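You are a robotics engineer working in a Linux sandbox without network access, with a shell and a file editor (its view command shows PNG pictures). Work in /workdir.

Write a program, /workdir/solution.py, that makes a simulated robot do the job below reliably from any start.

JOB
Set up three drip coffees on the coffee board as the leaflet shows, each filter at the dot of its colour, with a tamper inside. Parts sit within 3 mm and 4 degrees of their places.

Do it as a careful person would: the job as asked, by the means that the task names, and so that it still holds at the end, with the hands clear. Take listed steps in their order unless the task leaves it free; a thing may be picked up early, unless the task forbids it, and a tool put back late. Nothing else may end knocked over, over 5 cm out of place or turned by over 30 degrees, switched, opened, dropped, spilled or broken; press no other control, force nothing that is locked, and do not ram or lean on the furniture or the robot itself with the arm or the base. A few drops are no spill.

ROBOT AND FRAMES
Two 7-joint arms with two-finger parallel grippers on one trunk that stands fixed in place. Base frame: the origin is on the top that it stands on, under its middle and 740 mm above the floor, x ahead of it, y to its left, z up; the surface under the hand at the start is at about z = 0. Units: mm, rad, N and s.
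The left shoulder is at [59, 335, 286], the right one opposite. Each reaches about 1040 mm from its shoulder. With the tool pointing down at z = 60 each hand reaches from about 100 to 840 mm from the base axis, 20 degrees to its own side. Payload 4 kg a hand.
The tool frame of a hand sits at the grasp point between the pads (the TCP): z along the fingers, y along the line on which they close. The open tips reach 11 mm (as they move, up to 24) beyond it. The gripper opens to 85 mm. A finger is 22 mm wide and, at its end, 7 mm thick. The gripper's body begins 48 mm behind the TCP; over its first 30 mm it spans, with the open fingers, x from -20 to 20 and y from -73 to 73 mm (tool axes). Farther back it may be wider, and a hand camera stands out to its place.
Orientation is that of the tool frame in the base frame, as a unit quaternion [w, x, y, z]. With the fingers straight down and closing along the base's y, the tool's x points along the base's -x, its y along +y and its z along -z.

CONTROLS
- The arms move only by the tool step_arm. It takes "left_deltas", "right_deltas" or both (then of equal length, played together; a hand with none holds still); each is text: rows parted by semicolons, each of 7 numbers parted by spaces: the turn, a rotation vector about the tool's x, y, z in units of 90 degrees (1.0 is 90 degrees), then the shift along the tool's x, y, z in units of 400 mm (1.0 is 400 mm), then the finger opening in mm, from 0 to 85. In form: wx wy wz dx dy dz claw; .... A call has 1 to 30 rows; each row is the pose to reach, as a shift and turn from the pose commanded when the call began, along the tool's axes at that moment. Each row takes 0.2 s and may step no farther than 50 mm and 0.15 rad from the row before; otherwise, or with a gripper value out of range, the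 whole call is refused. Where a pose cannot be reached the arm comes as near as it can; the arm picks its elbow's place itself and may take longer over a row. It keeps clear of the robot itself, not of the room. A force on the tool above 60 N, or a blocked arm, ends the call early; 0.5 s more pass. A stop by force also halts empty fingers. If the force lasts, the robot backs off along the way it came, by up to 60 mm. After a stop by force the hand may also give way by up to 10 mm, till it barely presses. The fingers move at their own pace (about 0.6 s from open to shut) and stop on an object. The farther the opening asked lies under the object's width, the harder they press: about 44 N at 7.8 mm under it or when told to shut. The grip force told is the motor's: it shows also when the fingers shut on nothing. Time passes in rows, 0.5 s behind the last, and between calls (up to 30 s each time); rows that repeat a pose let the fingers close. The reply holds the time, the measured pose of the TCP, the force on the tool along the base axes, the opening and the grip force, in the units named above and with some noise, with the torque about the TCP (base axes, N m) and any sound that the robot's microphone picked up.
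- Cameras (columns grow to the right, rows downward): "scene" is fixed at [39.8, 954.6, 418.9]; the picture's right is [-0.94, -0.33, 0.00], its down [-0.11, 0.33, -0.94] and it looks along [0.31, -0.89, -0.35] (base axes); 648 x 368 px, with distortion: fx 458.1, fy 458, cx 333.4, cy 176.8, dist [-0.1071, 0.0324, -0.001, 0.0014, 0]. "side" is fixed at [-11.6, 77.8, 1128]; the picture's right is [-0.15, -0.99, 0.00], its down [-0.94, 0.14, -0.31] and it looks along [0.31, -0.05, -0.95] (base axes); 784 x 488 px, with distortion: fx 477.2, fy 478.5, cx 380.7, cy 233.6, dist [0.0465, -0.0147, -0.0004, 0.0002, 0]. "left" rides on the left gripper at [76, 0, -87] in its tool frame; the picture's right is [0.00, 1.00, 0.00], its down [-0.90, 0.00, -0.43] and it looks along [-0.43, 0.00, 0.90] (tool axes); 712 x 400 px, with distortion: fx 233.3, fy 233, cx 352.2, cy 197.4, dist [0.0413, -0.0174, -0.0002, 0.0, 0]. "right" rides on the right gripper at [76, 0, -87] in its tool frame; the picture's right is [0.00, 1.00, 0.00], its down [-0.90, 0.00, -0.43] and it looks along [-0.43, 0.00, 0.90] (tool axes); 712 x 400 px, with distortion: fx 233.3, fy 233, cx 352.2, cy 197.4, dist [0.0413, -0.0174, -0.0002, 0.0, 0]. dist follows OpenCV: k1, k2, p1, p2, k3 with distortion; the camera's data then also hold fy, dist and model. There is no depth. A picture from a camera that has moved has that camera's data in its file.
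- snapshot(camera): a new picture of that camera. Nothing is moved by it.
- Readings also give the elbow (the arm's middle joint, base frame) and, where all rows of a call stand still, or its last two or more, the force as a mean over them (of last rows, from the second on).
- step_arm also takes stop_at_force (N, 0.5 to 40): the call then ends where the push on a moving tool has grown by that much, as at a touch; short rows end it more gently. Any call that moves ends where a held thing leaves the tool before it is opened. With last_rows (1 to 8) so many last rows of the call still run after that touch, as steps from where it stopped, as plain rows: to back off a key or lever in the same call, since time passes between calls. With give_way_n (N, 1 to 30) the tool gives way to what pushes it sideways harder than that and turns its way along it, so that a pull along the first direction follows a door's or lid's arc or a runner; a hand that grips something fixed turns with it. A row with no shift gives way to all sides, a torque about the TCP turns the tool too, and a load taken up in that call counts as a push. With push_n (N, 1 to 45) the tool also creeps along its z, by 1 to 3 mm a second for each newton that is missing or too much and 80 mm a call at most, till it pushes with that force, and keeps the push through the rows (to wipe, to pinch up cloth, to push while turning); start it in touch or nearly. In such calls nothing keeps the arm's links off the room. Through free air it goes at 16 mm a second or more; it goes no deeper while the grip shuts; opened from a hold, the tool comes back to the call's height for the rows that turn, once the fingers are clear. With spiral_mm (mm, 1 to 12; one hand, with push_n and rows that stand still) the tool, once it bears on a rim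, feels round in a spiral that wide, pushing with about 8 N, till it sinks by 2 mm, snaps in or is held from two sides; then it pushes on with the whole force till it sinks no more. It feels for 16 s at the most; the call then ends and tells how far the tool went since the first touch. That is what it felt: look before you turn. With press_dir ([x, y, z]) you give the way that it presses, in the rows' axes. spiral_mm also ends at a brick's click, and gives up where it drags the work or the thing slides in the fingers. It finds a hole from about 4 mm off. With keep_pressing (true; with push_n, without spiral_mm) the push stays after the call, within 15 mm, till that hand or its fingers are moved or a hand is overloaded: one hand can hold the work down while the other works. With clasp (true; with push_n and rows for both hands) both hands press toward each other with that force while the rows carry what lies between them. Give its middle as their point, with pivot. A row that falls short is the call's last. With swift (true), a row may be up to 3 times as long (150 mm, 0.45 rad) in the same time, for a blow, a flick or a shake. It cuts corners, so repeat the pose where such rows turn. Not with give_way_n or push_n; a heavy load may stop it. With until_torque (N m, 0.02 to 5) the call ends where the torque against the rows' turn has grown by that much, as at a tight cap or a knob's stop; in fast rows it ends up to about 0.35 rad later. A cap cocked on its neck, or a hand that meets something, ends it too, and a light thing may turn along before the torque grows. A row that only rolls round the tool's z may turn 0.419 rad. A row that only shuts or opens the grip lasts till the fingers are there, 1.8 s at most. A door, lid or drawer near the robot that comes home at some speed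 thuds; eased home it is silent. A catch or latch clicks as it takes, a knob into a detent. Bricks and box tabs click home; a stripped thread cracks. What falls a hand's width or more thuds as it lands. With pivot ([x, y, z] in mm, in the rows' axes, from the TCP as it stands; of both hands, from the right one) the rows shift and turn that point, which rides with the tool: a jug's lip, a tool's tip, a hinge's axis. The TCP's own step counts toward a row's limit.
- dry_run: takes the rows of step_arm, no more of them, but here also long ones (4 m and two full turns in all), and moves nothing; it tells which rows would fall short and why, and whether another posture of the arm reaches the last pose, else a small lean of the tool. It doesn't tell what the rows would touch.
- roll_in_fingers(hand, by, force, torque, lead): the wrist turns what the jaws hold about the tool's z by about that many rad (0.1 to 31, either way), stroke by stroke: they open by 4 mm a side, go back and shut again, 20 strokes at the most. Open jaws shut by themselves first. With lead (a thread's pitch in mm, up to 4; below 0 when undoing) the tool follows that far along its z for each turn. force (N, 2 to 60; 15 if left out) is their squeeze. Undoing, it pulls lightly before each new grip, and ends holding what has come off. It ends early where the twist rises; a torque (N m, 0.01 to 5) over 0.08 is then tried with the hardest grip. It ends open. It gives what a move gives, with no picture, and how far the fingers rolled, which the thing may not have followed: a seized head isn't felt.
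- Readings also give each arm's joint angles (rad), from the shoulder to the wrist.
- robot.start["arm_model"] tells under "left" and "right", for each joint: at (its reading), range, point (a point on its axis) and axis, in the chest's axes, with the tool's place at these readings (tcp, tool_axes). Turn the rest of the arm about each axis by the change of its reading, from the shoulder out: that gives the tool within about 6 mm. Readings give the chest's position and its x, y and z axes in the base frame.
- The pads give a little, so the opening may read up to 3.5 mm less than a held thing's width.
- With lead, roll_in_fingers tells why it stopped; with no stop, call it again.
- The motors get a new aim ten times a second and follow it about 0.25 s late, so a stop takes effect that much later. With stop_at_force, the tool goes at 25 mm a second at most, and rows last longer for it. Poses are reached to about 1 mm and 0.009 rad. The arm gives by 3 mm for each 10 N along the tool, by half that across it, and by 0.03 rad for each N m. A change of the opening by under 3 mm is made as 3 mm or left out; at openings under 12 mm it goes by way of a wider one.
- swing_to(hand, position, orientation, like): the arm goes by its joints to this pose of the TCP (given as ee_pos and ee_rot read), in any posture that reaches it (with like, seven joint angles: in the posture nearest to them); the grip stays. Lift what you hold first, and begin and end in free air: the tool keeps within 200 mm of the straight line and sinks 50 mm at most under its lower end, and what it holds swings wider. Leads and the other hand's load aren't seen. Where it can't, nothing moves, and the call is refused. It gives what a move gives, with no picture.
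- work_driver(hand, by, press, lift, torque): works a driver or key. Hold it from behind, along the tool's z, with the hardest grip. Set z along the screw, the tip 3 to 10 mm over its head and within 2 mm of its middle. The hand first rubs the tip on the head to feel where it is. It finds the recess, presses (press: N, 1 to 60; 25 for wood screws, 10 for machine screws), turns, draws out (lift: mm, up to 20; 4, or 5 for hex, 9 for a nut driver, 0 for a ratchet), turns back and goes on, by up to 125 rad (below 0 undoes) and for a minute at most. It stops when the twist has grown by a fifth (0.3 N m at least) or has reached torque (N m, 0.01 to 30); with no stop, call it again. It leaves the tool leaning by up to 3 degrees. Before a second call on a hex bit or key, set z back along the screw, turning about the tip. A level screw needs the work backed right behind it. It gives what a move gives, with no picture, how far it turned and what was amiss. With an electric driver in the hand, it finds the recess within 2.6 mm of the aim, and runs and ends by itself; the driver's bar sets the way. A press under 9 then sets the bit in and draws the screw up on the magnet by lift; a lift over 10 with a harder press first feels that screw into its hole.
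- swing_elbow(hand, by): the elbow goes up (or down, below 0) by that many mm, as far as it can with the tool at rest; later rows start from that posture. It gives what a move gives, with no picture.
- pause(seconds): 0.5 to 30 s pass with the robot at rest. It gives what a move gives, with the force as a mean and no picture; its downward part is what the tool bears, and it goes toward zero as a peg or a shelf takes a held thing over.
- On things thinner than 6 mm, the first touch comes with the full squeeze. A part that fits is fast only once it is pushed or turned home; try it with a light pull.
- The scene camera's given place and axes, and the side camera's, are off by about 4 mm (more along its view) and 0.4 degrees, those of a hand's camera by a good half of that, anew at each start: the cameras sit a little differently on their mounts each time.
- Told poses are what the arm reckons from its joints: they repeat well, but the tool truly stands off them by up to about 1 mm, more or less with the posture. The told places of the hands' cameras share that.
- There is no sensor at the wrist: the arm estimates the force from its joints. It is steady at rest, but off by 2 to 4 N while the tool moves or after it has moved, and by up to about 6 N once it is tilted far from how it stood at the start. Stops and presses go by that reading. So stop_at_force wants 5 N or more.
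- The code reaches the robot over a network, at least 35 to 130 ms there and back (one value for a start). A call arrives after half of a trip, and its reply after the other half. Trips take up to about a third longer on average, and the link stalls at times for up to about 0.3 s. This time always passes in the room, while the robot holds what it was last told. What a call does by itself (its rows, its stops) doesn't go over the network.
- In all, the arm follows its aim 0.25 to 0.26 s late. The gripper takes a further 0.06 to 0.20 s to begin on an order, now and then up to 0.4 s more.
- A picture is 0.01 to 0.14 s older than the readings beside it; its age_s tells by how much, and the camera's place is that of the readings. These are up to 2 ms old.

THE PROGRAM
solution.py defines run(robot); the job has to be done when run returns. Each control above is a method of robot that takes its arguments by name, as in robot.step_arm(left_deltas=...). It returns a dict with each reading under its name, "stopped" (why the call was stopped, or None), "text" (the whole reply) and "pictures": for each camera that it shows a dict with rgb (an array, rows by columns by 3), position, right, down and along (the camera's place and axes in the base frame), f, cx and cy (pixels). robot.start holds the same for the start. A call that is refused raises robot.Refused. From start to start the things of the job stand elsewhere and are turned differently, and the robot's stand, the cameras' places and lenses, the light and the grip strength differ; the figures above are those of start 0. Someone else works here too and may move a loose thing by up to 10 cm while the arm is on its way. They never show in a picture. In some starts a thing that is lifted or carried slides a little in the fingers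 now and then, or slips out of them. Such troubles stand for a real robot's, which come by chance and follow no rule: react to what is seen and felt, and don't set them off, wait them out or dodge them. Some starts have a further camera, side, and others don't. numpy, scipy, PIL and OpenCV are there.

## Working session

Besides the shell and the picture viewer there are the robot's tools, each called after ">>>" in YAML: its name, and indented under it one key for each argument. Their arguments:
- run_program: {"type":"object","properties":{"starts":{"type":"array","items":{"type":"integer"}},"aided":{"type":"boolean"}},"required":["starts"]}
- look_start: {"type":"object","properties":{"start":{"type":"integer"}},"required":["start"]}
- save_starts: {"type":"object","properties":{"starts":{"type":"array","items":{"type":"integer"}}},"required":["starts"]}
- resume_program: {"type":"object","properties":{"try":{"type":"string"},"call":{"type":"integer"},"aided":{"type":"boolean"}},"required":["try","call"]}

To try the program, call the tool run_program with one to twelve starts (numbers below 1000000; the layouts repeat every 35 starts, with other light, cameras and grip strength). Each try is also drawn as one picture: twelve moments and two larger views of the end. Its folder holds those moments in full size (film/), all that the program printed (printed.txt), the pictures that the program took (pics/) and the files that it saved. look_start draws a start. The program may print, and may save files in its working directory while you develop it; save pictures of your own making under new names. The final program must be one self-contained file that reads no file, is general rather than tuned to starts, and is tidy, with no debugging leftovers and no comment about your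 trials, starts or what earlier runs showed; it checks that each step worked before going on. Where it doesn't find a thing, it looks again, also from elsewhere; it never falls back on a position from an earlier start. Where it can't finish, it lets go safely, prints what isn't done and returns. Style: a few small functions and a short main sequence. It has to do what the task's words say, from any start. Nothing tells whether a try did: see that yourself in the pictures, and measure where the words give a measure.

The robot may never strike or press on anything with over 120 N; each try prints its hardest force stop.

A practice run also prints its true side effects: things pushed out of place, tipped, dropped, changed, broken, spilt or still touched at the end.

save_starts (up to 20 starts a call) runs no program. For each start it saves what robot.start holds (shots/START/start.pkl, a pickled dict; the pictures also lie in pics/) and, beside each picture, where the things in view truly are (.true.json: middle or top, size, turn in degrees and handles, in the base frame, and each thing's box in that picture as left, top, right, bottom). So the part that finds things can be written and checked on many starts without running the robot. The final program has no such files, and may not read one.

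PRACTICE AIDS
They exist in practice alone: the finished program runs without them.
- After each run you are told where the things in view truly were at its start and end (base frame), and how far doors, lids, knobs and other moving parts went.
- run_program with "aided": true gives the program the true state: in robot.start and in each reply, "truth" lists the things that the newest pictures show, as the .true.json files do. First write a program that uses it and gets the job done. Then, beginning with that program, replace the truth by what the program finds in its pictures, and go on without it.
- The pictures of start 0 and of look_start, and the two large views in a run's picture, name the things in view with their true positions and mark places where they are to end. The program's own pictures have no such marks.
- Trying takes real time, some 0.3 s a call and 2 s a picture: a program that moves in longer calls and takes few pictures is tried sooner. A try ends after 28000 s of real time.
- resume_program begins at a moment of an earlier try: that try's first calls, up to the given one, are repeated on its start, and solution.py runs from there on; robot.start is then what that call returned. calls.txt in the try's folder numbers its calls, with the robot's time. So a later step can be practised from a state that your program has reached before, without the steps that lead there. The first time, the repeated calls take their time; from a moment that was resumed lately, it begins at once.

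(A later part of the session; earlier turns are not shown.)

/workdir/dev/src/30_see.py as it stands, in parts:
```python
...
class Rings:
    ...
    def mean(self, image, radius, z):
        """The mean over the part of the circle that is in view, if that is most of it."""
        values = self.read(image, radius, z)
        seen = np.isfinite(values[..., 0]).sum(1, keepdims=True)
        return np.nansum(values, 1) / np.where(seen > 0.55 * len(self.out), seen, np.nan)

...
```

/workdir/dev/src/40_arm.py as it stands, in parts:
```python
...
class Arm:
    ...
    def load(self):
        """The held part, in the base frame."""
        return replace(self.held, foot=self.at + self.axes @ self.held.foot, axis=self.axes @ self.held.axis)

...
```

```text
truly, at the start (base frame, mm): small coffee glass middle [399.0, 376.0, 41.0], turned -5.0 degrees; red drip plate middle [68.0, 186.0, 8.0], turned -26.0 degrees; red filter cup middle [490.0, -236.0, 30.0], turned 172.0 degrees; coffee tamper middle [286.0, -316.0, 18.0], turned 154.0 degrees; red filter lid middle [111.0, -157.0, 14.0], turned -130.0 degrees; small coffee glass middle [483.0, 65.0, 41.0], turned -170.0 degrees; blue drip plate middle [421.0, 269.0, 8.0], turned -158.0 degrees; blue filter cup middle [177.0, 52.0, 30.0], turned -68.0 degrees; coffee tamper middle [380.0, -419.0, 18.0], turned 14.0 degrees; blue filter lid middle [647.0, -247.0, 14.0], turned -86.0 degrees; small coffee glass middle [472.0, 143.0, 41.0], turned -91.0 degrees; gold drip plate middle [202.0, 363.0, 8.0], turned 169.0 degrees; gold filter cup middle [488.0, -86.0, 30.0], turned 161.0 degrees; coffee tamper middle [475.0, -339.0, 18.0], turned 65.0 degrees; gold filter lid middle [422.0, -536.0, 14.0], turned 127.0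 degrees; coffee board middle [338.0, 0.0, 12.0], turned -90.0 degrees
truly, at the end (base frame, mm): small coffee glass middle [343.0, -108.0, 57.0], turned -85.0 degrees; red drip plate middle [344.0, 109.0, 100.0], turned 150.0 degrees; red filter cup middle [344.0, 109.0, 126.0], turned -144.0 degrees; coffee tamper middle [345.0, 110.0, 136.0], turned -152.0 degrees; red filter lid middle [345.0, 109.0, 164.0], turned -85.0 degrees; small coffee glass middle [344.0, 0.0, 57.0], turned 158.0 degrees; blue drip plate middle [343.0, -1.0, 100.0], turned -154.0 degrees; blue filter cup middle [344.0, 0.0, 126.0], turned -77.0 degrees; coffee tamper middle [344.0, -108.0, 136.0], turned 67.0 degrees; blue filter lid middle [343.0, 1.0, 164.0], turned -106.0 degrees; small coffee glass middle [344.0, 108.0, 57.0], turned -179.0 degrees; gold drip plate middle [345.0, -107.0, 100.0], turned 159.0 degrees; gold filter cup middle [344.0, -107.0, 126.0], turned 139.0 degrees; coffee tamper middle [345.0, 0.0, 136.0], turned 116.0 degrees; gold filter lid middle [345.0, -108.0, 164.0], turned -136.0 degrees
l [-12.8 -0.9 39.5]
  held  [-1.0 -0.4 0.6] lean 0.8 score 1.00 err [-1.5 0.1 0.4] tilt 1 tool tilt 0.59
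  below gold cup score 1.00 err [-1.4 -0.3 0.0] tilt 0 off [-2.0 0.9]
  held SLID [-1.5 -0.2 0.5] lean 0.9 score 0.97 err [-1.2 0.0 -0.1] tilt 1 tool tilt 0.59
  over gold lid [1.4 -0.6 10.4]
  seated gold lid [0.8 0.5 -0.4]
  dots 3 rms 0.06 [-1.3 0.6] [0.03] 
  check gold lid score 0.87 err [-1.9 0.6 0.0] tilt 0 off [0.2 0.3]
All three coffees are set up.
robot time 567.5 wall 906 cpu 49
                                                                                                                                                                                                                                                                                                                                                                                                                                                                                                                                                                                                                                                                                                                                                                                                                                                                                                                                                                                                                                                                                                                                                                                                                                                                                                                                                                                                                                                                                                                                                                                                                                                                                                                                                                                                                                                                                                                                                                                                                                                                                .

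start 16: the program ran to its end; ended at 776 s after 593 calls; force stops 0; side effects: none; picture: runs/011_start16/film.png
truly, at the start (base frame, mm): small coffee glass middle [497.0, 165.0, 41.0], turned 96.0 degrees; red drip plate middle [351.0, 583.0, 8.0], turned -131.0 degrees; red filter cup middle [122.0, -104.0, 30.0], turned -144.0 degrees; coffee tamper middle [210.0, -381.0, 18.0], turned -141.0 degrees; red filter lid middle [249.0, -200.0, 14.0], turned 2.0 degrees; small coffee glass middle [484.0, 61.0, 41.0], turned 2.0 degrees; blue drip plate middle [644.0, 363.0, 8.0], turned -160.0 degrees; blue filter cup middle [456.0, -80.0, 30.0], turned 48.0 degrees; coffee tamper middle [445.0, -206.0, 18.0], turned -112.0 degrees; blue filter lid middle [544.0, -213.0, 14.0], turned -134.0 degrees; small coffee glass middle [386.0, 318.0, 41.0], turned 8.0 degrees; gold drip plate middle [179.0, 351.0, 8.0], turned 24.0 degrees; gold filter cup middle [139.0, 45.0, 30.0], turned 27.0 degrees; coffee tamper middle [471.0, -365.0, 18.0], turned 109.0 degrees; gold filter lid middle [362.0, -308.0, 14.0], turned -159.0 degrees; leaflet middle [658.0, 60.0, 133.0], turned -90.0 degrees
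truly, at the end (base frame, mm): small coffee glass middle [345.0, -8.0, 57.0], turned 52.0 degrees; red drip plate middle [345.0, 208.0, 100.0], turned -164.0 degrees; red filter cup middle [344.0, 208.0, 126.0], turned -116.0 degrees; coffee tamper middle [347.0, -3.0, 136.0], turned -131.0 degrees; red filter lid middle [344.0, 209.0, 164.0], turned -16.0 degrees; small coffee glass middle [345.0, 99.0, 57.0], turned -4.0 degrees; blue drip plate middle [344.0, 101.0, 100.0], turned -158.0 degrees; blue filter cup middle [344.0, 100.0, 126.0], turned 25.0 degrees; coffee tamper middle [344.0, 208.0, 136.0], turned -81.0 degrees; blue filter lid middle [344.0, 101.0, 164.0], turned -106.0 degrees; small coffee glass middle [344.0, 208.0, 57.0], turned -13.0 degrees; gold drip plate middle [345.0, -6.0, 100.0], turned -52.0 degrees; gold filter cup middle [347.0, -4.0, 126.0], turned 9.0 degrees; coffee tamper middle [344.0, 100.0, 136.0], turned 170.0 degrees; gold filter lid middle [347.0, -3.0, 164.0], turned -119.0 degrees
ld lid score 0.00 err [-0.1 0.6 0.0] tilt 0
  grip gold lid score 0.84 err [-0.1 1.0 0.0] tilt 0 w 14.8 in tool [0.2 0.4 39.1]
  held  [-0.2 0.6 -0.1] lean -0.1 score 1.00 err [-0.1 0.5 -0.3] tilt 0 tool tilt -0.00
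  below gold cup score 1.00 err [0.9 0.1 0.0] tilt 0 off [3.4 4.2]
  held  [-0.3 0.6 -0.4] lean -0.1 score 0.97 err [0.1 0.7 -0.1] tilt 0 tool tilt -0.00
  over gold lid [-0.3 0.2 10.5]
  seated gold lid [0.2 0.7 -0.3]
Not done: lid at the gold dot
robot time 776.4 wall 1353 cpu 68
                                                                                                                                                                                                                                                                                                                                                                                                                                                                                                                                                                                                                                                                                                                                                                                                                                                                                                                                                                                                                                                                                                                                                                                                                                                                                                                                                                                                                                                                                                                                                                                                                                                                                                                                                                                                                                                                                                                                                                                                                                                                                .

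start 17: the program ran to its end; ended at 833 s after 566 calls; force stops 0; side effects: none; picture: runs/011_start17/film.png
truly, at the start (base frame, mm): small coffee glass middle [397.0, 344.0, 41.0], turned -51.0 degrees; red drip plate middle [423.0, 510.0, 8.0], turned 137.0 degrees; red filter cup middle [544.0, -405.0, 30.0], turned 159.0 degrees; coffee tamper middle [160.0, -412.0, 18.0], turned 109.0 degrees; red filter lid middle [117.0, 2.0, 14.0], turned 18.0 degrees; small coffee glass middle [479.0, -11.0, 41.0], turned 129.0 degrees; blue drip plate middle [454.0, 167.0, 8.0], turned -88.0 degrees; blue filter cup middle [103.0, -215.0, 30.0], turned -78.0 degrees; coffee tamper middle [259.0, -282.0, 18.0], turned -104.0 degrees; blue filter lid middle [631.0, -226.0, 14.0], turned 144.0 degrees; small coffee glass middle [550.0, 491.0, 41.0], turned -15.0 degrees; gold drip plate middle [281.0, 575.0, 8.0], turned 4.0 degrees; gold filter cup middle [422.0, -277.0, 30.0], turned -31.0 degrees; coffee tamper middle [418.0, -402.0, 18.0], turned 33.0 degrees; gold filter lid middle [200.0, 131.0, 14.0], turned -126.0 degrees; coffee board middle [338.0, 100.0, 12.0], turned -90.0 degrees
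truly, at the end (base frame, mm): small coffee glass middle [344.0, 208.0, 57.0], turned -76.0 degrees; red drip plate middle [344.0, 209.0, 100.0], turned 116.0 degrees; red filter cup middle [342.0, 211.0, 126.0], turned 55.0 degrees; coffee tamper middle [160.0, -412.0, 18.0], turned 109.0 degrees; red filter lid middle [342.0, 212.0, 164.0], turned 17.0 degrees; small coffee glass middle [345.0, 99.0, 57.0], turned 174.0 degrees; blue drip plate middle [344.0, 100.0, 100.0], turned 107.0 degrees; blue filter cup middle [344.0, 99.0, 126.0], turned 28.0 degrees; coffee tamper middle [342.0, 212.0, 136.0], turned -80.0 degrees; blue filter lid middle [344.0, 100.0, 164.0], turned 137.0 degrees; small coffee glass middle [513.0, 557.0, 26.0], turned 24.0 degrees; gold drip plate middle [281.0, 575.0, 8.0], turned 4.0 degrees; gold filter cup middle [422.0, -277.0, 30.0], turned -31.0 degrees; coffee tamper middle [344.0, 100.0, 136.0], turned 101.0 degrees; gold filter lid middle [200.0, 131.0, 14.0], turned -126.0 degrees
w blue cup score 0.99 err [0.1 -1.6 0.0] tilt 0 off [0.5 -0.8]
  held  [0.1 -0.7 0.4] lean 0.1 score 0.84 err [0.8 -0.6 -0.7] tilt 0 tool tilt -0.41
  over blue lid [0.1 -0.4 10.2]
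  seated blue lid [0.7 -0.1 -1.1]
  dots 3 rms 0.04 [0.5 -1.7] [0.09] 
  check blue lid score 0.74 err [-1.0 -1.4 0.0] tilt 0 off [-0.5 -0.5]
Not done: glass at the gold dot, plate at the gold dot, cup at the gold dot, tamper at the gold dot, lid at the red dot, lid at the gold dot
robot time 833.3 wall 1365 cpu 88
                                                                                                                                                                                                                                                                                                                                                                                                                                                                                                                                                                                                                                                                                                                                                                                                                                                                                                                                                                                                                                                                                                                                                                                                                                                                                                                                                                                                                                                                                                                                                                                                                                                                                                                                                                                                                                                                                                                                                                                                                                                                                .
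```

```bash
cd /workdir/runs; for s in 10 12 17; do echo == $s; grep -v '^  *\.$' 011_start$s/printed.txt | grep -n -E -B7 -A3 'slipped' | cut -c1-230 | head -40; done
```

```text
== 10
4-board [338.1 0.8 0.0] -0.28 ('red', 'blue', 'gold') leaflet [551 4 0] -3.2 parts 16 t 109.5
5-  tamper [415 -345] 0.79 e1; blue plate [392 413] 0.79 e2; red lid [551 -313] 0.79 e0; blue lid [462 -79] 0.79 e1; red plate [192 79] 0.79 e1; gold plate [299 266] 0.79 e0; glass [450 272] 0.78 e1; glass [458 32] 0.78 e0; gold l
6-t109.5 plan glass [458 32 0] ('left', '[496.91 -0.64 75.71 0.52 0.00]') 1.01
7-  far glass score 0.82 err [0.3 0.3 0.0] tilt 0
8-  near glass score 0.88 err [0.7 0.3 0.0] tilt 0
9-  grip glass score 1.00 err [-0.3 0.6 0.0] tilt 0 w 57.0 in tool [-0.1 0.4 75.7]
10-  t137.5 ODD move left [458.8 32.3 193.7] yaw -0.12 tilt 0.00 err [-0.5 -0.2 0.9] w 47.2 F [0.4, 1.4, 0.5] q [0.38 0.58 -0.42 1.50 0.25 1.11 2.41] stopped in row 4 (left hand): the held thing left the tool; the commanded pose i
11:the glass slipped out of the fingers; trying again
12-  t139.5 MOVED blue lid [462 -78 0] -> [496 -98 0] score 0.66 err [-1.6 1.3 0.0]
13-t149.4 plan glass [450 272 0] ('left', '[393.86 -0.15 75.71 0.52 0.00]') 0.8
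14-  far glass score 0.82 err [0.2 0.7 0.0] tilt 0
== 12
163-  over red plate [-0.3 -0.2 11.0]
164-  seated red plate [-0.6 -0.2 11.1]
165-  held SLID [-0.0 1.3 -0.7] lean -0.2 score 0.73 err [-1.5 3.4 5.6] tilt 14 tool tilt 0.14
166-  held SLID [0.2 1.9 0.4] lean -0.0 score 0.74 err [-0.8 3.2 5.9] tilt 14 tool tilt 0.15
167-  over red plate [-0.2 0.2 10.7]
168-  seated red plate [-0.3 0.1 10.8]
169-  held  [0.1 1.0 0.0] lean -0.2 score 0.80 err [-1.1 3.0 6.0] tilt 14 tool tilt 0.15
170:the red plate slipped out of the fingers; trying again
171-  t559.2 MOVED tamper [200 -377 0] -> [198 -393 0] score 0.41 err [-2.5 -13.9 -0.5]
172-  t565.5 MOVED tamper [198 -393 0] -> [200 -378 0] score 0.78 err [-0.2 0.8 -0.5]
173-no upright red plate was found
--
218-t772.5 plan tamper [200 -378 0] ('right', '[154.03 0.29 49.04 2.40 -0.42]') 2.3
219-t772.5 plan tamper [150 -10 0] ('right', '[332.32 -1.30 47.49 0.52 0.00]') 0.95
220-t772.5 plan tamper [200 -378 0] ('right', '[154.03 0.29 49.04 2.40 -0.42]') 2.3
221-  far tamper score 0.72 err [0.3 -1.2 -0.5] tilt 0
222-  near tamper score 0.66 err [-0.4 -0.7 -0.5] tilt 0
223-  grip tamper score 0.89 err [-0.6 -0.0 -0.5] tilt 1 w 12.9 in tool [12.5 -0.5 48.0]
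224-  t791.6 ODD move right [164.5 14.4 222.9] yaw -2.11 tilt -0.42 err [-1.0 0.8 -1.0] w 2.3 F [-0.4, -0.1, 2.1] q [0.75 0.64 -0.77 1.53 0.25 1.53 -0.53] stopped in row 16 (right hand): the held thing left the tool; the commanded
225:the tamper slipped out of the fingers; trying again
226-  t805.4 NEW tamper [135 -5 0] 0.78 err [-2.0 -0.7 -0.5]
227-t805.4 plan tamper [135 -5 0] ('left', '[343.12 -1.35 47.49 0.79 0.00]') 1.39
228-  far tamper score 0.83 err [1.4 -0.2 -0.5] tilt 0
== 17
22-  seated glass [0.6 -0.6 -0.1]
23-  check glass score 0.97 err [-1.0 -1.5 0.0] tilt 0 off [0.6 -1.4]
24-t178.0 plan glass [550 489 0] ('left', '[515.46 0.31 75.71 0.26 0.00]') 1.32
25-  far glass score 0.49 err [-0.3 -1.2 0.0] tilt 0
26-  near glass score 0.48 err [-0.1 -1.5 0.0] tilt 0
27-  grip glass score 0.90 err [0.1 -1.6 0.0] tilt 0 w 57.2 in tool [0.2 -0.6 75.6]
28-  t191.2 ODD move left [550.7 489.7 193.7] yaw 0.58 tilt 0.00 err [0.1 -0.1 0.5] w 47.2 F [-0.6, 1.8, -0.5] q [-0.39 0.59 -0.13 1.42 0.08 1.13 2.82] stopped in row 4 (left hand): the held thing left the tool; the commanded pose
29:the glass slipped out of the fingers; trying again
30-no upright glass was found
31-t323.2 plan red plate [424 509 0] ('left', '[405.36 0.46 16.90 0.52 0.00]') 0.92
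32-  far red plate score 0.88 err [-0.4 -0.9 0.0] tilt 0
--
69-  seated blue cup [0.6 -0.3 -0.2]
70-  check blue cup score 1.00 err [-0.0 -1.4 0.0] tilt 0 off [0.4 -1.5]
71-t446.0 plan tamper [257 -281 0] ('left', '[641.76 -1.26 47.49 0.52 0.00]') 1.3
72-  far tamper score 0.62 err [-0.9 -0.7 -0.5] tilt 0
73-  near tamper score 0.61 err [0.6 -1.3 -0.5] tilt 0
74-  grip tamper score 0.82 err [-0.0 -0.4 -0.5] tilt 1 w 12.8 in tool [0.4 0.3 48.3]
75-  t459.2 ODD move left [258.6 -283.4 221.5] yaw -0.74 tilt 0.00 err [0.1 -0.2 -2.3] w 2.0 F [0.4, 0.7, -0.9] q [1.04 1.00 -0.77 0.70 0.63 1.59 2.37] stopped in row 6 (left hand): the held thing left the tool; the commanded pose
76:the tamper slipped out of the fingers; trying again
77-  t474.1 NEW tamper [259 -282 0] 0.79 err [-1.1 1.0 -0.5]
78-t474.1 plan tamper [259 -282 0] ('right', '[208.08 -0.23 48.83 0.51 0.21]') 1.17
79-  far tamper score 0.66 err [-1.5 0.3 -0.5] tilt 0
```

```bash
cd /workdir/runs; grep -A32 'plan blue cup' 011_start7/printed.txt | head -42 | cut -c1-200; for s in 11 16 17 10; do echo == $s; grep -E 'check .* cup|check .* plate' 011_start$s/printed.txt | cut -c1-100 | awk '{print $2,$3,$5,$(NF-1),$NF}' | tr '\n' ';'; echo; done
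```

```text
t312.4 plan blue cup [111 -113 0] ('left', '[446.29 -1.46 55.93 1.05 0.00]') 1.08
  far blue cup score 0.75 err [1.2 -0.5 0.0] tilt 0
  near blue cup score 0.80 err [0.4 -0.5 0.0] tilt 0
  grip blue cup score 1.00 err [0.6 -1.0 0.0] tilt 0 w 56.6 in tool [0.6 -0.5 56.0]
  held  [0.2 -0.5 -0.2] lean -0.0 score 1.00 err [0.8 -0.6 -0.4] tilt 0 tool tilt -0.00
  below blue plate score 1.00 err [0.5 -0.5 0.0] tilt 0 off [0.3 -0.1]
  held  [-0.1 -0.2 0.2] lean 0.3 score 1.00 err [0.3 0.3 -0.3] tilt 0 tool tilt -0.00
  over blue cup [0.5 -0.6 15.9]
  seated blue cup [0.4 0.1 -0.1]
  check blue cup score 1.00 err [1.1 -0.8 0.0] tilt 0 off [0.7 -0.3]
t336.6 plan gold cup [333 -235 0] ('left', '[627.59 -1.12 55.93 0.26 0.00]') 1.38
  far gold cup score 0.74 err [1.9 0.4 0.0] tilt 0
  near gold cup score 0.80 err [1.5 -0.0 0.0] tilt 0
  grip gold cup score 1.00 err [1.0 -0.0 0.0] tilt 0 w 56.2 in tool [0.4 0.3 56.0]
  held  [0.4 -0.2 -0.2] lean -0.0 score 1.00 err [0.5 -0.0 -0.2] tilt 0 tool tilt 0.00
  below gold plate score 1.00 err [0.2 -0.4 -0.0] tilt 0 off [-0.2 0.2]
  held  [0.0 -0.2 0.3] lean 0.4 score 1.00 err [-0.3 -0.6 0.3] tilt 0 tool tilt 0.00
  over gold cup [0.5 -0.5 16.7]
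  seated gold cup [-0.1 -0.5 -0.1]
  check gold cup score 1.00 err [0.3 -1.1 0.0] tilt 0 off [0.0 -0.3]
t360.1 plan tamper [627 -336 0] ('right', '[563.82 0.01 48.83 2.61 0.21]') 2.72
the tamper is not where it was; trying again
  t380.4 NEW tamper [627 -333 0] 0.75 err [-1.0 1.5 -0.5]
t380.4 plan tamper [627 -333 0] ('right', '[566.96 0.00 47.49 0.79 0.00]') 2.29
  far tamper score 0.67 err [-2.2 0.7 -0.5] tilt 0
  near tamper score 0.49 err [-1.4 -0.3 -0.5] tilt 0
  grip tamper score 0.89 err [-1.0 -0.2 -0.5] tilt 1 w 12.9 in tool [-0.6 0.0 47.7]
  held  [-0.5 0.7 0.3] lean 0.8 score 0.90 err [-1.5 0.7 0.3] tilt 0 tool tilt -0.00
  below red cup score 1.00 err [-0.3 0.8 0.0] tilt 0 off [-1.5 0.9]
  held  [-0.5 0.4 0.6] lean 0.6 score 0.90 err [-2.1 0.1 0.4] tilt 0 tool tilt -0.00
  over tamper [-0.9 -0.3 41.4]
  seated tamper [0.4 0.6 0.0]
  check tamper score 1.00 err [-1.9 0.7 -0.5] tilt 0 off [-1.2 0.6]
== 11
red plate 1.00 [0.9 -1.0];blue plate 1.00 [0.5 0.1];gold plate 0.99 [2.5 -0.2];gold plate 1.00 [0.3 -0.2];red cup 1.00 [-0.4 -0.9];blue cup 1.00 [-0.3 -0.1];gold cup 1.00 [0.7 -0.7];
== 16
red plate 1.00 [1.0 0.2];blue plate 1.00 [-0.2 0.4];gold plate 0.97 [2.3 -0.9];gold plate 1.00 [1.2 -1.1];red cup 1.00 [-0.7 -0.4];blue cup 1.00 [0.8 0.1];gold cup 1.00 [-0.4 -0.4];
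== 17
red plate 1.00 [1.1 -0.0];blue plate 1.00 [-0.5 -1.1];red cup 1.00 [0.6 -0.5];blue cup 1.00 [0.4 -1.5];
== 10
red plate 1.00 [0.6 -0.5];blue plate 1.00 [-1.6 -0.4];red cup 1.00 [-0.7 -0.7];blue cup 1.00 [1.5 -1.4];blue cup 1.00 [1.4 -2.3];blue cup 1.00 [2.5 -2.4];blue cup 1.00 [2.4 -2.5];blue cup 1.00 [2.7 -2.5];blue cup 1.00 [3.4 -2.2];blue cup 1.00 [3.7 -2.3];blue cup 1.00 [3.6 -2.1];blue cup 1.00 [4.2 -2.2];
```

```bash
cd /workdir/runs; grep -B1 -A1 -E 'check (tamper|blue lid)' 011_start7/printed.txt | grep -E 'check|seated' | cut -c1-100 | head -36;  grep -A75 'plan red plate' 011_start12/printed.txt | head -64 | cut -c1-140
```

```text
  seated tamper [0.4 0.6 0.0]
  check tamper score 1.00 err [-1.9 0.7 -0.5] tilt 0 off [-1.2 0.6]
  seated tamper [0.1 0.2 -0.2]
  check tamper score 1.00 err [-1.9 -0.2 -0.5] tilt 0 off [-2.2 1.8]
  seated tamper [-0.1 0.7 -0.2]
  check tamper score 1.00 err [-2.4 0.7 -0.5] tilt 0 off [-1.8 0.6]
  seated blue lid [0.1 0.4 -0.2]
  check blue lid score 0.85 err [-0.5 0.3 0.0] tilt 0 off [-3.0 2.5]
  seated blue lid [0.5 0.1 -0.3]
  check blue lid score 0.88 err [-0.7 -0.3 0.0] tilt 0 off [-3.2 3.8]
  seated blue lid [-0.1 0.4 -0.0]
  check blue lid score 0.89 err [-1.1 0.2 0.0] tilt 0 off [-3.5 4.5]
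  seated blue lid [0.3 0.7 0.2]
  check blue lid score 0.92 err [-0.8 0.3 0.0] tilt 0 off [-3.2 4.4]
  seated blue lid [-0.3 -0.1 -0.7]
  check blue lid score 0.93 err [-0.5 -0.4 0.0] tilt 0 off [-3.9 4.8]
  seated blue lid [-0.2 0.5 -0.3]
  check blue lid score 0.92 err [-0.7 -0.3 0.0] tilt 0 off [-4.1 4.9]
  seated blue lid [-0.2 0.3 0.0]
  check blue lid score 0.91 err [-0.6 -0.2 0.0] tilt 0 off [-4.0 4.9]
  seated blue lid [-0.1 0.4 -0.3]
  check blue lid score 0.88 err [-0.9 0.2 0.0] tilt 0 off [-4.1 4.9]
  seated blue lid [0.5 0.5 -0.3]
  check blue lid score 0.91 err [-0.3 0.3 0.0] tilt 0 off [-3.8 4.4]
t243.3 plan red plate [311 192 0] ('left', '[286.99 -0.50 16.90 0.52 0.00]') 0.71
  far red plate score 0.88 err [-0.5 -0.4 0.0] tilt 0
  near red plate score 0.93 err [-0.6 -0.1 0.0] tilt 0
  grip red plate score 1.00 err [-0.5 -0.1 -1.0] tilt 2 w 75.2 in tool [-0.3 -0.3 17.5]
  held SLID [0.4 -0.3 -1.5] lean 0.2 score 0.65 err [0.1 0.4 -4.2] tilt 7 tool tilt 0.00
  below glass score 0.99 err [0.3 -0.0 0.0] tilt 0 off [0.2 -1.2]
  held SLID [0.1 0.5 2.8] lean -0.2 score 0.66 err [-0.0 1.8 -1.4] tilt 7 tool tilt -0.00
  over red plate [-0.2 0.3 10.2]
  seated red plate [0.9 0.1 2.7]
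  held  [0.1 0.4 0.2] lean -0.2 score 0.57 err [0.1 1.1 -1.2] tilt 7 tool tilt 0.00
  below glass score 0.99 err [0.3 0.3 0.0] tilt 0 off [0.3 -0.9]
  held SLID [0.2 0.7 1.7] lean -0.7 score 0.72 err [0.5 1.9 1.0] tilt 7 tool tilt 0.00
  over red plate [-0.3 0.2 9.7]
  seated red plate [0.7 0.3 4.2]
  held SLID [0.4 0.5 1.8] lean -3.2 score 0.76 err [0.7 1.0 1.7] tilt 7 tool tilt 0.01
  below glass score 0.99 err [-0.0 -0.1 0.0] tilt 0 off [-0.2 -1.1]
  held  [0.1 0.4 -0.2] lean 0.1 score 0.62 err [0.7 1.5 2.2] tilt 8 tool tilt 0.07
  over red plate [-0.2 -0.1 9.7]
  seated red plate [-0.5 0.1 6.4]
  held  [-0.1 0.4 0.3] lean -0.5 score 0.60 err [0.2 1.0 2.1] tilt 7 tool tilt 0.07
  below glass score 0.94 err [-0.1 -0.0 0.0] tilt 0 off [-0.2 -1.0]
  held  [0.0 0.1 0.1] lean -0.3 score 0.71 err [0.1 1.0 1.9] tilt 7 tool tilt 0.07
  over red plate [-0.2 -0.6 9.4]
  seated red plate [0.7 -0.3 5.8]
the red plate does not go into its place; trying again
  held  [-0.0 1.0 -0.4] lean -0.4 score 0.59 err [-0.3 1.8 1.6] tilt 8 tool tilt 0.07
  held  [0.0 1.2 -0.8] lean 0.0 score 0.63 err [-0.2 1.5 1.4] tilt 8 tool tilt 0.07
  over red plate [-0.2 -1.1 10.9]
  seated red plate [-0.2 -0.4 4.9]
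  held  [0.1 0.4 0.6] lean -0.5 score 0.63 err [-0.1 1.4 2.2] tilt 7 tool tilt 0.07
  held  [0.1 0.3 0.7] lean 0.1 score 0.59 err [-0.6 0.9 2.7] tilt 7 tool tilt 0.07
  over red plate [-0.1 0.1 9.9]
  seated red plate [-0.3 -0.7 4.8]
  held  [0.1 0.1 0.2] lean -0.6 score 0.68 err [0.0 0.8 2.2] tilt 8 tool tilt 0.07
  held  [0.2 0.5 1.2] lean -0.2 score 0.58 err [-0.1 1.1 3.5] tilt 8 tool tilt 0.07
  over red plate [-0.3 -0.1 10.1]
  seated red plate [0.7 0.3 4.7]
  held  [0.0 0.4 0.2] lean 0.1 score 0.62 err [0.0 1.4 2.6] tilt 7 tool tilt 0.07
  held  [0.1 0.3 1.1] lean 0.0 score 0.58 err [0.2 1.2 2.4] tilt 7 tool tilt 0.07
  over red plate [-0.3 -0.1 9.8]
  seated red plate [0.4 -0.0 4.6]
  held  [0.3 0.4 0.1] lean -0.4 score 0.66 err [0.6 1.0 2.3] tilt 8 tool tilt 0.07
  held  [0.3 0.5 0.6] lean -0.5 score 0.58 err [0.4 0.9 3.1] tilt 8 tool tilt 0.07
  over red plate [0.1 -0.3 10.2]
  seated red plate [-0.1 -0.8 4.9]
  held  [0.1 0.9 -0.8] lean -0.8 score 0.59 err [-0.1 2.0 1.8] tilt 7 tool tilt 0.07
  held  [-0.0 0.4 -0.8] lean -0.2 score 0.62 err [-0.3 1.5 1.1] tilt 7 tool tilt 0.07
  over red plate [0.3 0.1 9.9]
  seated red plate [-0.3 -0.3 4.9]
  held  [0.1 0.2 0.8] lean -0.7 score 0.56 err [-0.6 1.7 3.4] tilt 7 tool tilt 0.07
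  held  [0.3 0.1 -0.0] lean -0.1 score 0.62 err [-0.5 1.1 1.6] tilt 7 tool tilt 0.07
  over red plate [0.1 -0.2 10.1]
  seated red plate [0.2 -0.3 4.7]
  held  [0.2 0.3 0.3] lean -0.3 score 0.68 err [-0.2 1.8 2.4] tilt 7 tool tilt 0.07
  held  [0.2 0.3 1.1] lean -0.2 score 0.59 err [-0.7 1.0 3.0] tilt 7 tool tilt 0.07
  over red plate [-0.4 -0.1 10.1]
  seated red plate [-0.8 -0.6 4.6]
  held  [0.1 0.2 1.0] lean -0.7 score 0.58 err [-0.8 1.5 2.6] tilt 7 tool tilt 0.07
  held  [-0.0 0.3 0.4] lean -0.1 score 0.63 err [-0.2 1.4 2.5] tilt 7 tool tilt 0.07
  over red plate [0.0 0.3 10.0]
  seated red plate [0.2 0.8 4.2]
  held  [-0.1 0.4 -0.1] lean -0.5 score 0.63 err [-0.3 1.3 1.7] tilt 7 tool tilt 0.07
  held  [-0.0 0.3 0.1] lean -0.1 score 0.66 err [-0.9 1.1 1.7] tilt 7 tool tilt 0.07
  over red plate [-0.3 -0.2 9.6]
```

```bash
cd /workdir/dev; cat > t_trace.py <<'E'
import sys,json,numpy as np
run,col=sys.argv[1:3]; lim=int(sys.argv[3]) if len(sys.argv)>3 else 40
L=json.load(open(f'/workdir/runs/{run}/piclog.json'))
b=[t for l in L for t in l['truth'] if t['name']=='coffee board'][0]['centre']
nom=np.array([b[0]+6,b[1]+{'red':108,'blue':0,'gold':-108}[col]])
n=0
for i,l in enumerate(L):
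    if not l['info'] or np.linalg.norm(np.array(l['info']['foot'][:2])-nom)>30 or l['info']['kind'] in ('glass','plate'): continue
    s=''
    for k in ('glass','plate','cup','tamper','lid'):
        for t in l['truth']:
            if k in t['name'] and np.linalg.norm(t['centre'][:2]-nom)<20: s+=f" {k}({t['centre'][0]-nom[0]:.0f},{t['centre'][1]-nom[1]:.0f})"+(f"t{t['tilt']}" if t['tilt'] else '')
    A=np.array(l['axes'])
    print(i,l['tag'],l['info']['kind'],l['hand'][0],f"yaw{np.arctan2(-A[0,1],A[1,1]):.1f} tilt{np.arctan2(A[2,0],-A[2,2]):.1f}",s); n+=1
    if n>=lim: break
E
python3 t_trace.py 011_start7 blue 14; python3 t_trace.py 011_start11 red 14; python3 t_trace.py 011_start16 gold 12;  python3 t_trace.py 011_start10 blue 14; python3 t_trace.py 011_start17 red 8
```

```text
80 hover cup l yaw-0.6 tilt-0.0  glass(-1,0) plate(0,0) cup(0,0)
81 check cup l yaw0.0 tilt0.0  glass(-1,0) plate(0,0) cup(0,0)
100 hover tamper r yaw0.3 tilt0.0  glass(-1,0) plate(0,0) cup(0,0) tamper(0,0)t1
101 check tamper r yaw0.0 tilt-0.0  glass(-1,0) plate(0,0) cup(0,1) tamper(-1,2)
102 far tamper r yaw0.3 tilt-0.0  glass(-1,0) plate(0,0) cup(0,1) tamper(-1,2)
103 near tamper r yaw0.3 tilt-0.0  glass(-1,0) plate(0,0) cup(0,1) tamper(-1,2)
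104 far tamper r yaw0.3 tilt-0.0  glass(-1,0) plate(0,0) cup(-1,1) tamper(-1,2)
105 near tamper r yaw0.3 tilt-0.0  glass(-1,0) plate(0,0) cup(-1,1) tamper(-1,2)
106 far tamper r yaw0.3 tilt-0.0  glass(-1,0) plate(-1,1) cup(-1,1) tamper(-1,2)
107 near tamper r yaw0.3 tilt0.0  glass(-1,0) plate(-1,1) cup(-1,1) tamper(-1,2)
108 far tamper r yaw0.3 tilt-0.0  glass(-1,0) plate(-1,1) cup(-1,2) tamper(-2,2)
109 near tamper r yaw0.3 tilt-0.0  glass(-1,0) plate(-1,1) cup(-1,2) tamper(-2,2)
110 far tamper r yaw0.3 tilt-0.0  glass(-1,0) plate(-2,1) cup(-2,2) tamper(-2,2)
111 near tamper r yaw0.3 tilt-0.0  glass(-1,0) plate(-2,1) cup(-2,2) tamper(-2,2)
81 hover cup l yaw0.1 tilt0.0  glass(0,0) plate(1,-1) cup(-1,0)
82 check cup l yaw0.0 tilt0.0  glass(0,0) plate(1,-1) cup(-1,-1)
99 hover tamper r yaw-0.2 tilt0.2  glass(0,0) plate(1,-1) cup(-1,-1) tamper(1,0)
100 check tamper r yaw-0.0 tilt-0.0  glass(0,0) plate(0,0) cup(2,1) tamper(1,0)
122 hover lid l yaw0.1 tilt-0.0  glass(0,0) plate(0,0) cup(2,1) tamper(1,0) lid(4,1)
123 check lid l yaw-0.0 tilt0.0  glass(0,0) plate(2,0) cup(4,1) tamper(3,1) lid(4,1)
124 far lid l yaw0.1 tilt0.0  glass(0,0) plate(2,0) cup(4,1) tamper(3,1) lid(4,1)
125 near lid l yaw0.1 tilt0.0  glass(0,0) plate(2,0) cup(4,1) tamper(3,1) lid(4,1)
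126 grip lid l yaw0.1 tilt0.0  glass(0,0) plate(2,0) cup(4,1) tamper(3,0) lid(5,0)
128 hover lid l yaw0.1 tilt0.0  glass(0,0) plate(2,0) cup(4,1) tamper(3,0) lid(6,1)
129 check lid l yaw0.0 tilt-0.0  glass(0,0) plate(2,0) cup(5,1) tamper(4,0) lid(6,1)
130 far lid l yaw0.1 tilt-0.0  glass(0,0) plate(2,0) cup(5,1) tamper(4,0) lid(6,1)
131 near lid l yaw0.1 tilt-0.0  glass(0,0) plate(2,0) cup(5,1) tamper(4,0) lid(6,1)
132 grip lid l yaw0.1 tilt-0.0  glass(0,0) plate(2,0) cup(5,1) tamper(4,0) lid(6,1)
94 hover cup l yaw-0.6 tilt0.0  glass(1,0) plate(1,-2) cup(-1,-1)
95 check cup l yaw-0.0 tilt0.0  glass(1,0) plate(1,-2) cup(-1,-1)
122 hover tamper r yaw0.3 tilt-0.0  glass(1,0) plate(1,-2) cup(-1,-1) tamper(0,1)t2
123 check tamper r yaw0.0 tilt-0.0  glass(1,0) plate(1,-1) cup(-1,1) tamper(0,1)
140 hover lid r yaw0.3 tilt-0.0  glass(1,0) plate(1,-1) cup(-1,1) tamper(0,1) lid(1,2)t1
141 check lid r yaw0.0 tilt0.0  glass(1,0) plate(2,0) cup(1,2) tamper(2,2) lid(1,3)
142 far lid r yaw0.3 tilt0.0  glass(1,0) plate(2,0) cup(1,2) tamper(2,2) lid(1,3)
143 near lid r yaw0.3 tilt0.0  glass(1,0) plate(2,0) cup(1,2) tamper(2,2) lid(1,3)
144 grip lid r yaw0.3 tilt-0.0  glass(1,0) plate(2,1) cup(1,3) tamper(2,2) lid(1,3)
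146 hover lid r yaw0.3 tilt-0.0  glass(1,0) plate(2,1) cup(1,3) tamper(2,2) lid(2,4)
147 check lid r yaw0.0 tilt0.0  glass(1,0) plate(2,1) cup(1,3) tamper(2,3) lid(1,4)
148 far lid r yaw0.3 tilt0.0  glass(1,0) plate(2,1) cup(1,3) tamper(2,3) lid(1,4)
96 hover cup r yaw-0.4 tilt0.4  glass(0,0) plate(-2,0) cup(0,-1)
97 check cup r yaw-0.0 tilt-0.0  glass(0,0) plate(-1,0) cup(1,-1)
98 far cup r yaw0.6 tilt-0.0  glass(0,0) plate(-1,0) cup(1,-1)
99 near cup r yaw0.6 tilt-0.0  glass(0,0) plate(-1,0) cup(1,-1)
100 grip cup r yaw0.6 tilt-0.0  glass(0,0) plate(-1,-1) cup(1,-2)
102 hover cup r yaw0.6 tilt-0.0  glass(0,0) plate(-1,-1) cup(1,-2)
103 check cup r yaw-0.0 tilt-0.0  glass(0,0) plate(-1,-2) cup(1,-2)
104 far cup r yaw0.6 tilt-0.0  glass(0,0) plate(-1,-2) cup(1,-2)
105 near cup r yaw0.6 tilt-0.0  glass(0,0) plate(-1,-2) cup(1,-2)
106 grip cup r yaw0.6 tilt0.0  glass(0,0) plate(0,-2) cup(1,-3)
108 hover cup r yaw0.6 tilt0.0  glass(0,0) plate(0,-2) cup(2,-2)
109 check cup r yaw0.0 tilt0.0  glass(0,0) plate(0,-2) cup(2,-2)
110 far cup r yaw0.6 tilt-0.0  glass(0,0) plate(0,-2) cup(2,-2)
111 near cup r yaw0.6 tilt-0.0  glass(0,0) plate(0,-2) cup(2,-2)
90 hover cup l yaw0.1 tilt0.6  glass(0,-1) plate(1,0) cup(1,0)
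91 check cup l yaw0.0 tilt0.0  glass(0,-1) plate(1,0) cup(0,0)
106 hover tamper r yaw-0.2 tilt0.2  glass(0,-1) plate(1,0) cup(0,0) tamper(1,1)t1
108 hover tamper r yaw0.0 tilt0.2  glass(0,-1) plate(1,0) cup(1,1) tamper(1,2)
110 hover tamper r yaw0.0 tilt0.2  glass(0,-1) plate(1,0) cup(1,1) tamper(1,2)t1
112 hover tamper r yaw0.0 tilt0.2  glass(0,-1) plate(1,1) cup(1,2) tamper(1,3)
113 check tamper r yaw-0.0 tilt-0.0  glass(0,-1) plate(1,1) cup(1,2) tamper(2,3)
114 far tamper r yaw0.6 tilt-0.0  glass(0,-1) plate(1,1) cup(1,2) tamper(2,3)
```

```bash
cd /workdir/dev; cat > t_creep.py <<'E'
import sys,json,glob,numpy as np
for run in sys.argv[1:]:
    L=json.load(open(f'/workdir/runs/{run}/piclog.json'))
    b=[t for l in L for t in l['truth'] if t['name']=='coffee board'][0]['centre']
    for col,y in {'red':108,'blue':0,'gold':-108}.items():
        nom=np.array([b[0]+6,b[1]+y]); out=[]; last=None
        for i,l in enumerate(L):
            d={}
            for k,z in (('plate',100),('cup',126)):
                for t in l['truth']:
                    if k in t['name'] and np.linalg.norm(t['centre'][:2]-nom)<20 and abs(t['centre'][2]-z)<1.5: d[k]=(*(t['centre'][:2]-nom).astype(int).tolist(),t['yaw'])
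            if 'cup' in d and 'plate' in d and d!=last:
                here=l['info'] and np.linalg.norm(np.array(l['info']['foot'][:2])-nom)<30
                out.append(f"t{l['t']:.0f}{'*'+l['tag'][0]+l['info']['kind'][0] if here else ''} p{d['plate']} c{d['cup']}".replace(', ',',').replace('.0','')); last=d
        print(run[4:],col,' | '.join(out[:7]))
E
python3 t_creep.py 011_start7 011_start0 011_start8 011_start9 011_start15 011_start11
```

```text
start7 red t312*cc p(1,0,150) c(0,-1,-108) | t405*ct p(1,1,150) c(0,0,-108) | t515*cl p(1,1,150) c(1,1,-107)
start7 blue t337*cc p(0,0,80) c(0,0,35) | t435*ct p(0,0,80) c(0,1,35) | t443*ft p(0,0,80) c(-1,1,35) | t449*ft p(-1,1,80) c(-1,1,35) | t455*ft p(-1,1,80) c(-1,2,35) | t461*ft p(-2,1,81) c(-2,2,36) | t470 p(-2,0,80) c(-2,1,35)
start7 gold t360*cc p(1,0,-49) c(0,0,-102) | t735*cl p(1,-1,-49) c(0,-1,-102)
start0 red t294*cc p(1,0,20) c(0,0,137) | t381*ct p(1,1,20) c(1,0,137) | t458*cl p(2,1,20) c(1,1,137)
start0 blue t320*cc p(1,1,-92) c(0,0,-131) | t481*cl p(1,1,-91) c(0,1,-131)
start0 gold t346*cc p(1,-1,-45) c(-1,0,39) | t435*ct p(1,0,-44) c(-1,0,39) | t509*cl p(2,0,-44) c(0,1,39)
start8 red t307*cc p(0,1,133) c(1,1,-157) | t394*ct p(0,1,133) c(0,0,-157) | t476*cl p(-1,1,133) c(-1,0,-157)
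start8 blue t332*cc p(0,2,95) c(1,1,-64) | t420*ct p(1,1,95) c(1,1,-64) | t500*cl p(1,1,95) c(1,0,-64)
start8 gold t356*cc p(1,1,117) c(1,0,17) | t447*ct p(1,1,117) c(1,0,16)
start9 red t307*cc p(1,0,-106) c(1,0,179) | t490*cl p(1,1,-106) c(0,1,179)
start9 blue t330*cc p(1,0,138) c(0,0,-94) | t421*ct p(1,1,138) c(0,1,-94)
start9 gold t365*cc p(0,1,-64) c(-1,-1,45) | t446*ct p(0,1,-64) c(-1,0,45) | t537*cl p(1,1,-64) c(-1,0,45)
start15 red t340*cc p(-1,1,150) c(0,1,-144) | t413*ct p(0,1,150) c(0,1,-144) | t464 p(0,1,150) c(0,2,-144) | t501*cl p(0,1,150) c(0,1,-144)
start15 blue t364*cc p(-1,0,-155) c(0,1,-77) | t439*ct p(-1,1,-154) c(0,1,-77) | t528*cl p(-1,-1,-154) c(0,0,-77)
start15 gold t387*cc p(0,1,159) c(-1,0,139) | t464*ct p(0,1,159) c(-1,1,139) | t561*cl p(1,1,159) c(0,1,139)
start11 red t384*cc p(1,-1,-128) c(-1,-1,-172) | t470*ct p(0,0,-129) c(2,1,-173) | t583*cl p(2,0,-129) c(4,1,-173) | t600*cl p(2,0,-129) c(5,1,-173) | t636*cl p(2,0,-129) c(4,1,-173) | t643*gl p(2,0,-129) c(4,0,-173) | t654*cl p(2,0,-129) c(5,0,-173)
start11 blue t410*cc p(1,0,-104) c(0,0,-158) | t522*ct p(1,1,-104) c(0,0,-158) | t769*cl p(1,0,-104) c(0,0,-159)
start11 gold t435*cc p(0,-1,-98) c(1,0,-108) | t548*ct p(1,0,-98) c(2,0,-108)
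```

```bash
cd /workdir/runs; grep -n -A24 'check tamper score 1.00 err \[-1.9 -0.2' 011_start7/printed.txt | cut -c1-140; sed -n 1,3p 011_start7/calls.txt | cut -c1-200; awk '$0 ~ /t=4(2[5-9]|3)/ || $0 ~ / 4(2[5-9]|3[0-9])\./' 011_start7/calls.txt | cut -c1-160 | head -20
```

```text
124:  check tamper score 1.00 err [-1.9 -0.2 -0.5] tilt 0 off [-2.2 1.8]
125-t434.6 plan tamper [341 2 118] ('right', '[434.82 -0.87 165.49 0.52 0.00]') 0.9
126-  far tamper score 0.00 err [0.3 -0.3 -0.5] tilt 0
127-  near tamper score 0.00 err [-0.4 -0.4 -0.5] tilt 0
128-the tamper was not gripped; trying again
129-t441.4 plan tamper [341 2 118] ('right', '[434.82 -0.87 165.49 0.52 0.00]') 0.9
130-  far tamper score 0.00 err [-0.4 0.5 -0.5] tilt 0
131-  near tamper score 0.00 err [-0.6 0.0 -0.5] tilt 0
132-the tamper was not gripped; trying again
133-t447.4 plan tamper [341 2 118] ('right', '[434.82 -0.87 165.49 0.52 0.00]') 0.9
134-  far tamper score 0.00 err [-0.5 0.3 -0.5] tilt 0
135-  near tamper score 0.00 err [-0.8 0.5 -0.5] tilt 0
136-the tamper was not gripped; trying again
137-t453.3 plan tamper [341 2 118] ('right', '[434.82 -0.87 165.49 0.52 0.00]') 0.9
138-  far tamper score 0.00 err [-0.6 0.1 -0.5] tilt 0
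139-  near tamper score 0.00 err [-2.8 0.8 -0.5] tilt 0
140-the tamper was not gripped; trying again
141-t459.4 plan tamper [341 2 118] ('right', '[434.82 -0.87 165.49 0.52 0.00]') 0.9
142-  far tamper score 0.00 err [-0.5 0.7 -0.5] tilt 0
143-  near tamper score 0.00 err [-0.8 0.6 -0.5] tilt 0
144-the tamper was not gripped; trying again
145-t465.4 plan tamper [343 -529 0] ('right', '[345.77 0.61 47.49 0.52 0.00]') 0.71
146-  far tamper score 0.77 err [-1.5 -0.6 -0.5] tilt 0
147-  near tamper score 0.66 err [-0.6 -0.1 -0.5] tilt 0
148-  grip tamper score 0.92 err [-0.9 -0.2 -0.5] tilt 1 w 12.9 in tool [1.1 0.1 48.1]
1 5.4 s step_arm
2 6.8 s swing_to
3 13.3 s step_arm
293 425.0 s snapshot
294 426.5 s step_arm
295 426.6 s snapshot
296 427.6 s step_arm
297 430.5 s step_arm
298 431.9 s step_arm
299 432.9 s step_arm
300 434.6 s step_arm
301 434.7 s snapshot
302 436.9 s step_arm
303 437.0 s snapshot
304 438.0 s step_arm
305 438.1 s snapshot
306 439.1 s step_arm
```

```bash
cd /workdir/dev; cat > ev.py <<'E'
import json,glob,numpy as np
from collections import defaultdict
H={'glass':82,'plate':16,'cup':60,'tamper':35,'lid':28}
def true_of(l,p):
    ts=[t for t in l['truth'] or [] if p['kind'] in t['name'] and (p['colour'] or '') in t['name']]
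    mid=np.array(p['foot'])+np.array(p['axis'])*H[p['kind']]/2
    if not ts: return None,None
    t=min(ts,key=lambda t:np.linalg.norm(mid-t['centre'])); return mid-t['centre'],t
def Rz(a): return np.array([[np.cos(a),-np.sin(a),0],[np.sin(a),np.cos(a),0],[0,0,1]])
def events(pat):
    for d in sorted(glob.glob(f'/workdir/runs/{pat}')):
        L=json.load(open(d+'/piclog.json')); E=[json.loads(x) for x in open(d+'/events.jsonl')]
        yield d.split('/')[-1],L,E
E
cat > t_err.py <<'E'
from ev import *
import sys
np.set_printoptions(suppress=True,precision=2,linewidth=200,sign=' ',floatmode='fixed')
S=defaultdict(list)
for run,L,E in events(sys.argv[1]):
    for e in E:
        if e[0]=='vs': tag,p,arm=e[2:5]
        elif e[0]=='held': tag,p,arm='held',e[3],e[4]
        else: continue
        err,t=true_of(L[e[1]],p)
        if err is None or np.linalg.norm(err)>6 or t['tilt']>3: continue
        if tag in('far','near','grip') and p['foot'][2]>5: continue
        tl=0 if abs(arm['tilt'])<0.1 else np.sign(arm['tilt'])
        S[p['kind'],tag,tl].append(np.r_[err@Rz(arm['yaw']),p['score']])
for k in H:
    for tag in ('near','grip','held','below','check'):
        s=''
        for tl in (-1,0,1):
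            v=np.array(S[k,tag,tl])
            if len(v)>2: s+=f" |{tl:+d} n{len(v):3d} m{v.mean(0)[:3 if tag=='held' else 2]} sd{v.std(0)[:2]}"
        if s: print(f'{k:6s} {tag:5s}',s)
E
python3 t_err.py '011*'; grep -A9 -m1 'plan tamper' /workdir/runs/011_start11/printed.txt | cut -c1-120
```

```text
glass  near   |+0 n 27 m[ 0.03 -0.24] sd[ 0.55  0.67] |+1 n  3 m[ 0.16 -0.58] sd[ 0.30  0.32]
glass  grip   |+0 n 27 m[ 0.09 -0.21] sd[ 0.51  0.61] |+1 n  3 m[-0.28 -0.31] sd[ 0.36  0.24]
glass  held   |+0 n 50 m[-0.01 -0.17 -0.03] sd[ 0.48  0.53] |+1 n  6 m[-0.03 -0.31 -0.45] sd[ 0.74  0.17]
glass  below  |-1 n  6 m[ 0.42  0.29] sd[ 0.29  0.67] |+0 n 25 m[ 0.15 -0.11] sd[ 0.61  0.58] |+1 n  4 m[-0.12  0.05] sd[ 0.62  0.54]
glass  check  |+0 n 28 m[ 0.13 -0.14] sd[ 0.39  0.64]
plate  near   |-1 n  6 m[-0.33  0.27] sd[ 0.84  0.64] |+0 n 18 m[-0.43 -0.16] sd[ 0.64  0.68] |+1 n  4 m[-0.20 -1.02] sd[ 0.49  0.40]
plate  grip   |-1 n  6 m[-0.07  0.47] sd[ 0.74  0.62] |+0 n 18 m[-0.14 -0.18] sd[ 0.48  0.70] |+1 n  4 m[ 0.32 -0.91] sd[ 0.84  0.32]
plate  held   |-1 n 12 m[ 1.18  0.15 -0.25] sd[ 1.04  0.58] |+0 n 38 m[-0.04 -0.16 -0.26] sd[ 0.67  0.63] |+1 n  8 m[ 0.60 -0.25 -0.82] sd[ 0.69  0.30]
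plate  below  |-1 n  6 m[ 0.28 -0.01] sd[ 0.79  0.70] |+0 n 27 m[-0.12  0.02] sd[ 0.53  0.51] |+1 n  3 m[-0.18 -0.50] sd[ 1.19  0.31]
plate  check  |+0 n 31 m[ 0.01 -0.07] sd[ 0.62  0.49]
cup    near   |-1 n  6 m[ 0.43 -0.42] sd[ 0.70  0.46] |+0 n 18 m[ 0.13  0.03] sd[ 0.88  0.49] |+1 n  3 m[-0.48 -0.15] sd[ 0.66  0.59]
cup    grip   |-1 n  6 m[ 0.52 -0.40] sd[ 0.94  0.66] |+0 n 18 m[ 0.04 -0.08] sd[ 0.69  0.53] |+1 n  3 m[-0.75 -0.00] sd[ 0.71  0.39]
cup    held   |-1 n 12 m[-0.08  0.10  0.09] sd[ 0.47  0.70] |+0 n 54 m[ 0.11  0.23 -0.13] sd[ 0.57  0.55] |+1 n  6 m[-0.69 -0.59  0.25] sd[ 0.75  0.40]
cup    below  |-1 n 15 m[ 0.46  0.44] sd[ 0.50  0.81] |+0 n 61 m[ 0.24  0.08] sd[ 0.81  0.52] |+1 n 15 m[-0.35  0.21] sd[ 0.77  0.37]
cup    check  |+0 n 35 m[ 0.05 -0.10] sd[ 0.47  0.58]
tamper near   |+0 n 23 m[-0.33 -0.01] sd[ 0.89  0.63] |+1 n  7 m[-1.26  0.12] sd[ 0.81  0.69]
tamper grip   |+0 n 23 m[-0.24  0.07] sd[ 0.63  0.66] |+1 n  7 m[-0.75 -0.23] sd[ 0.87  0.68]
tamper held   |+0 n 44 m[-0.62  0.25 -0.02] sd[ 0.63  0.65] |+1 n 20 m[-1.19  0.08  1.64] sd[ 0.77  0.52]
tamper check  |+0 n 26 m[-1.18  0.20] sd[ 0.98  0.61]
lid    near   |-1 n  6 m[ 0.18 -0.37] sd[ 1.08  0.61] |+0 n 15 m[-0.21  0.08] sd[ 0.57  0.45] |+1 n  6 m[-0.77  0.22] sd[ 0.31  0.87]
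lid    grip   |-1 n  6 m[ 0.82 -0.02] sd[ 1.06  0.69] |+0 n 15 m[-0.39  0.26] sd[ 0.62  0.64] |+1 n  6 m[-0.97  0.28] sd[ 0.44  0.69]
lid    held   |-1 n 30 m[ 0.05  0.14  0.09] sd[ 0.81  0.57] |+0 n 82 m[-0.34  0.26 -0.18] sd[ 0.59  0.49] |+1 n 12 m[-0.64  0.37  0.08] sd[ 0.73  0.37]
lid    check  |+0 n 58 m[-0.30  0.16] sd[ 0.51  0.54]
t435.0 plan tamper [496 -296 0] ('right', '[440.33 -0.07 48.83 0.52 0.21]') 2.13
  far tamper score 0.66 err [-0.3 -0.0 -0.5] tilt 0
  near tamper score 0.74 err [-2.1 0.6 -0.5] tilt 0
  grip tamper score 0.99 err [-0.7 0.3 -0.5] tilt 1 w 12.9 in tool [-7.5 0.5 48.8]
  held SLID [-0.3 0.3 -4.7] lean -0.2 score 0.97 err [-0.7 -0.6 1.5] tilt 0 tool tilt 0.21
  below red cup score 1.00 err [0.5 0.2 0.0] tilt 0 off [-0.8 0.2]
  held  [0.1 0.4 -0.5] lean -0.2 score 1.00 err [-1.3 0.3 0.7] tilt 0 tool tilt 0.21
  over tamper [0.9 -0.2 42.3]
  seated tamper [0.7 0.4 1.7]
  check tamper score 1.00 err [-0.2 0.4 -0.5] tilt 0 off [0.2 0.6]
```

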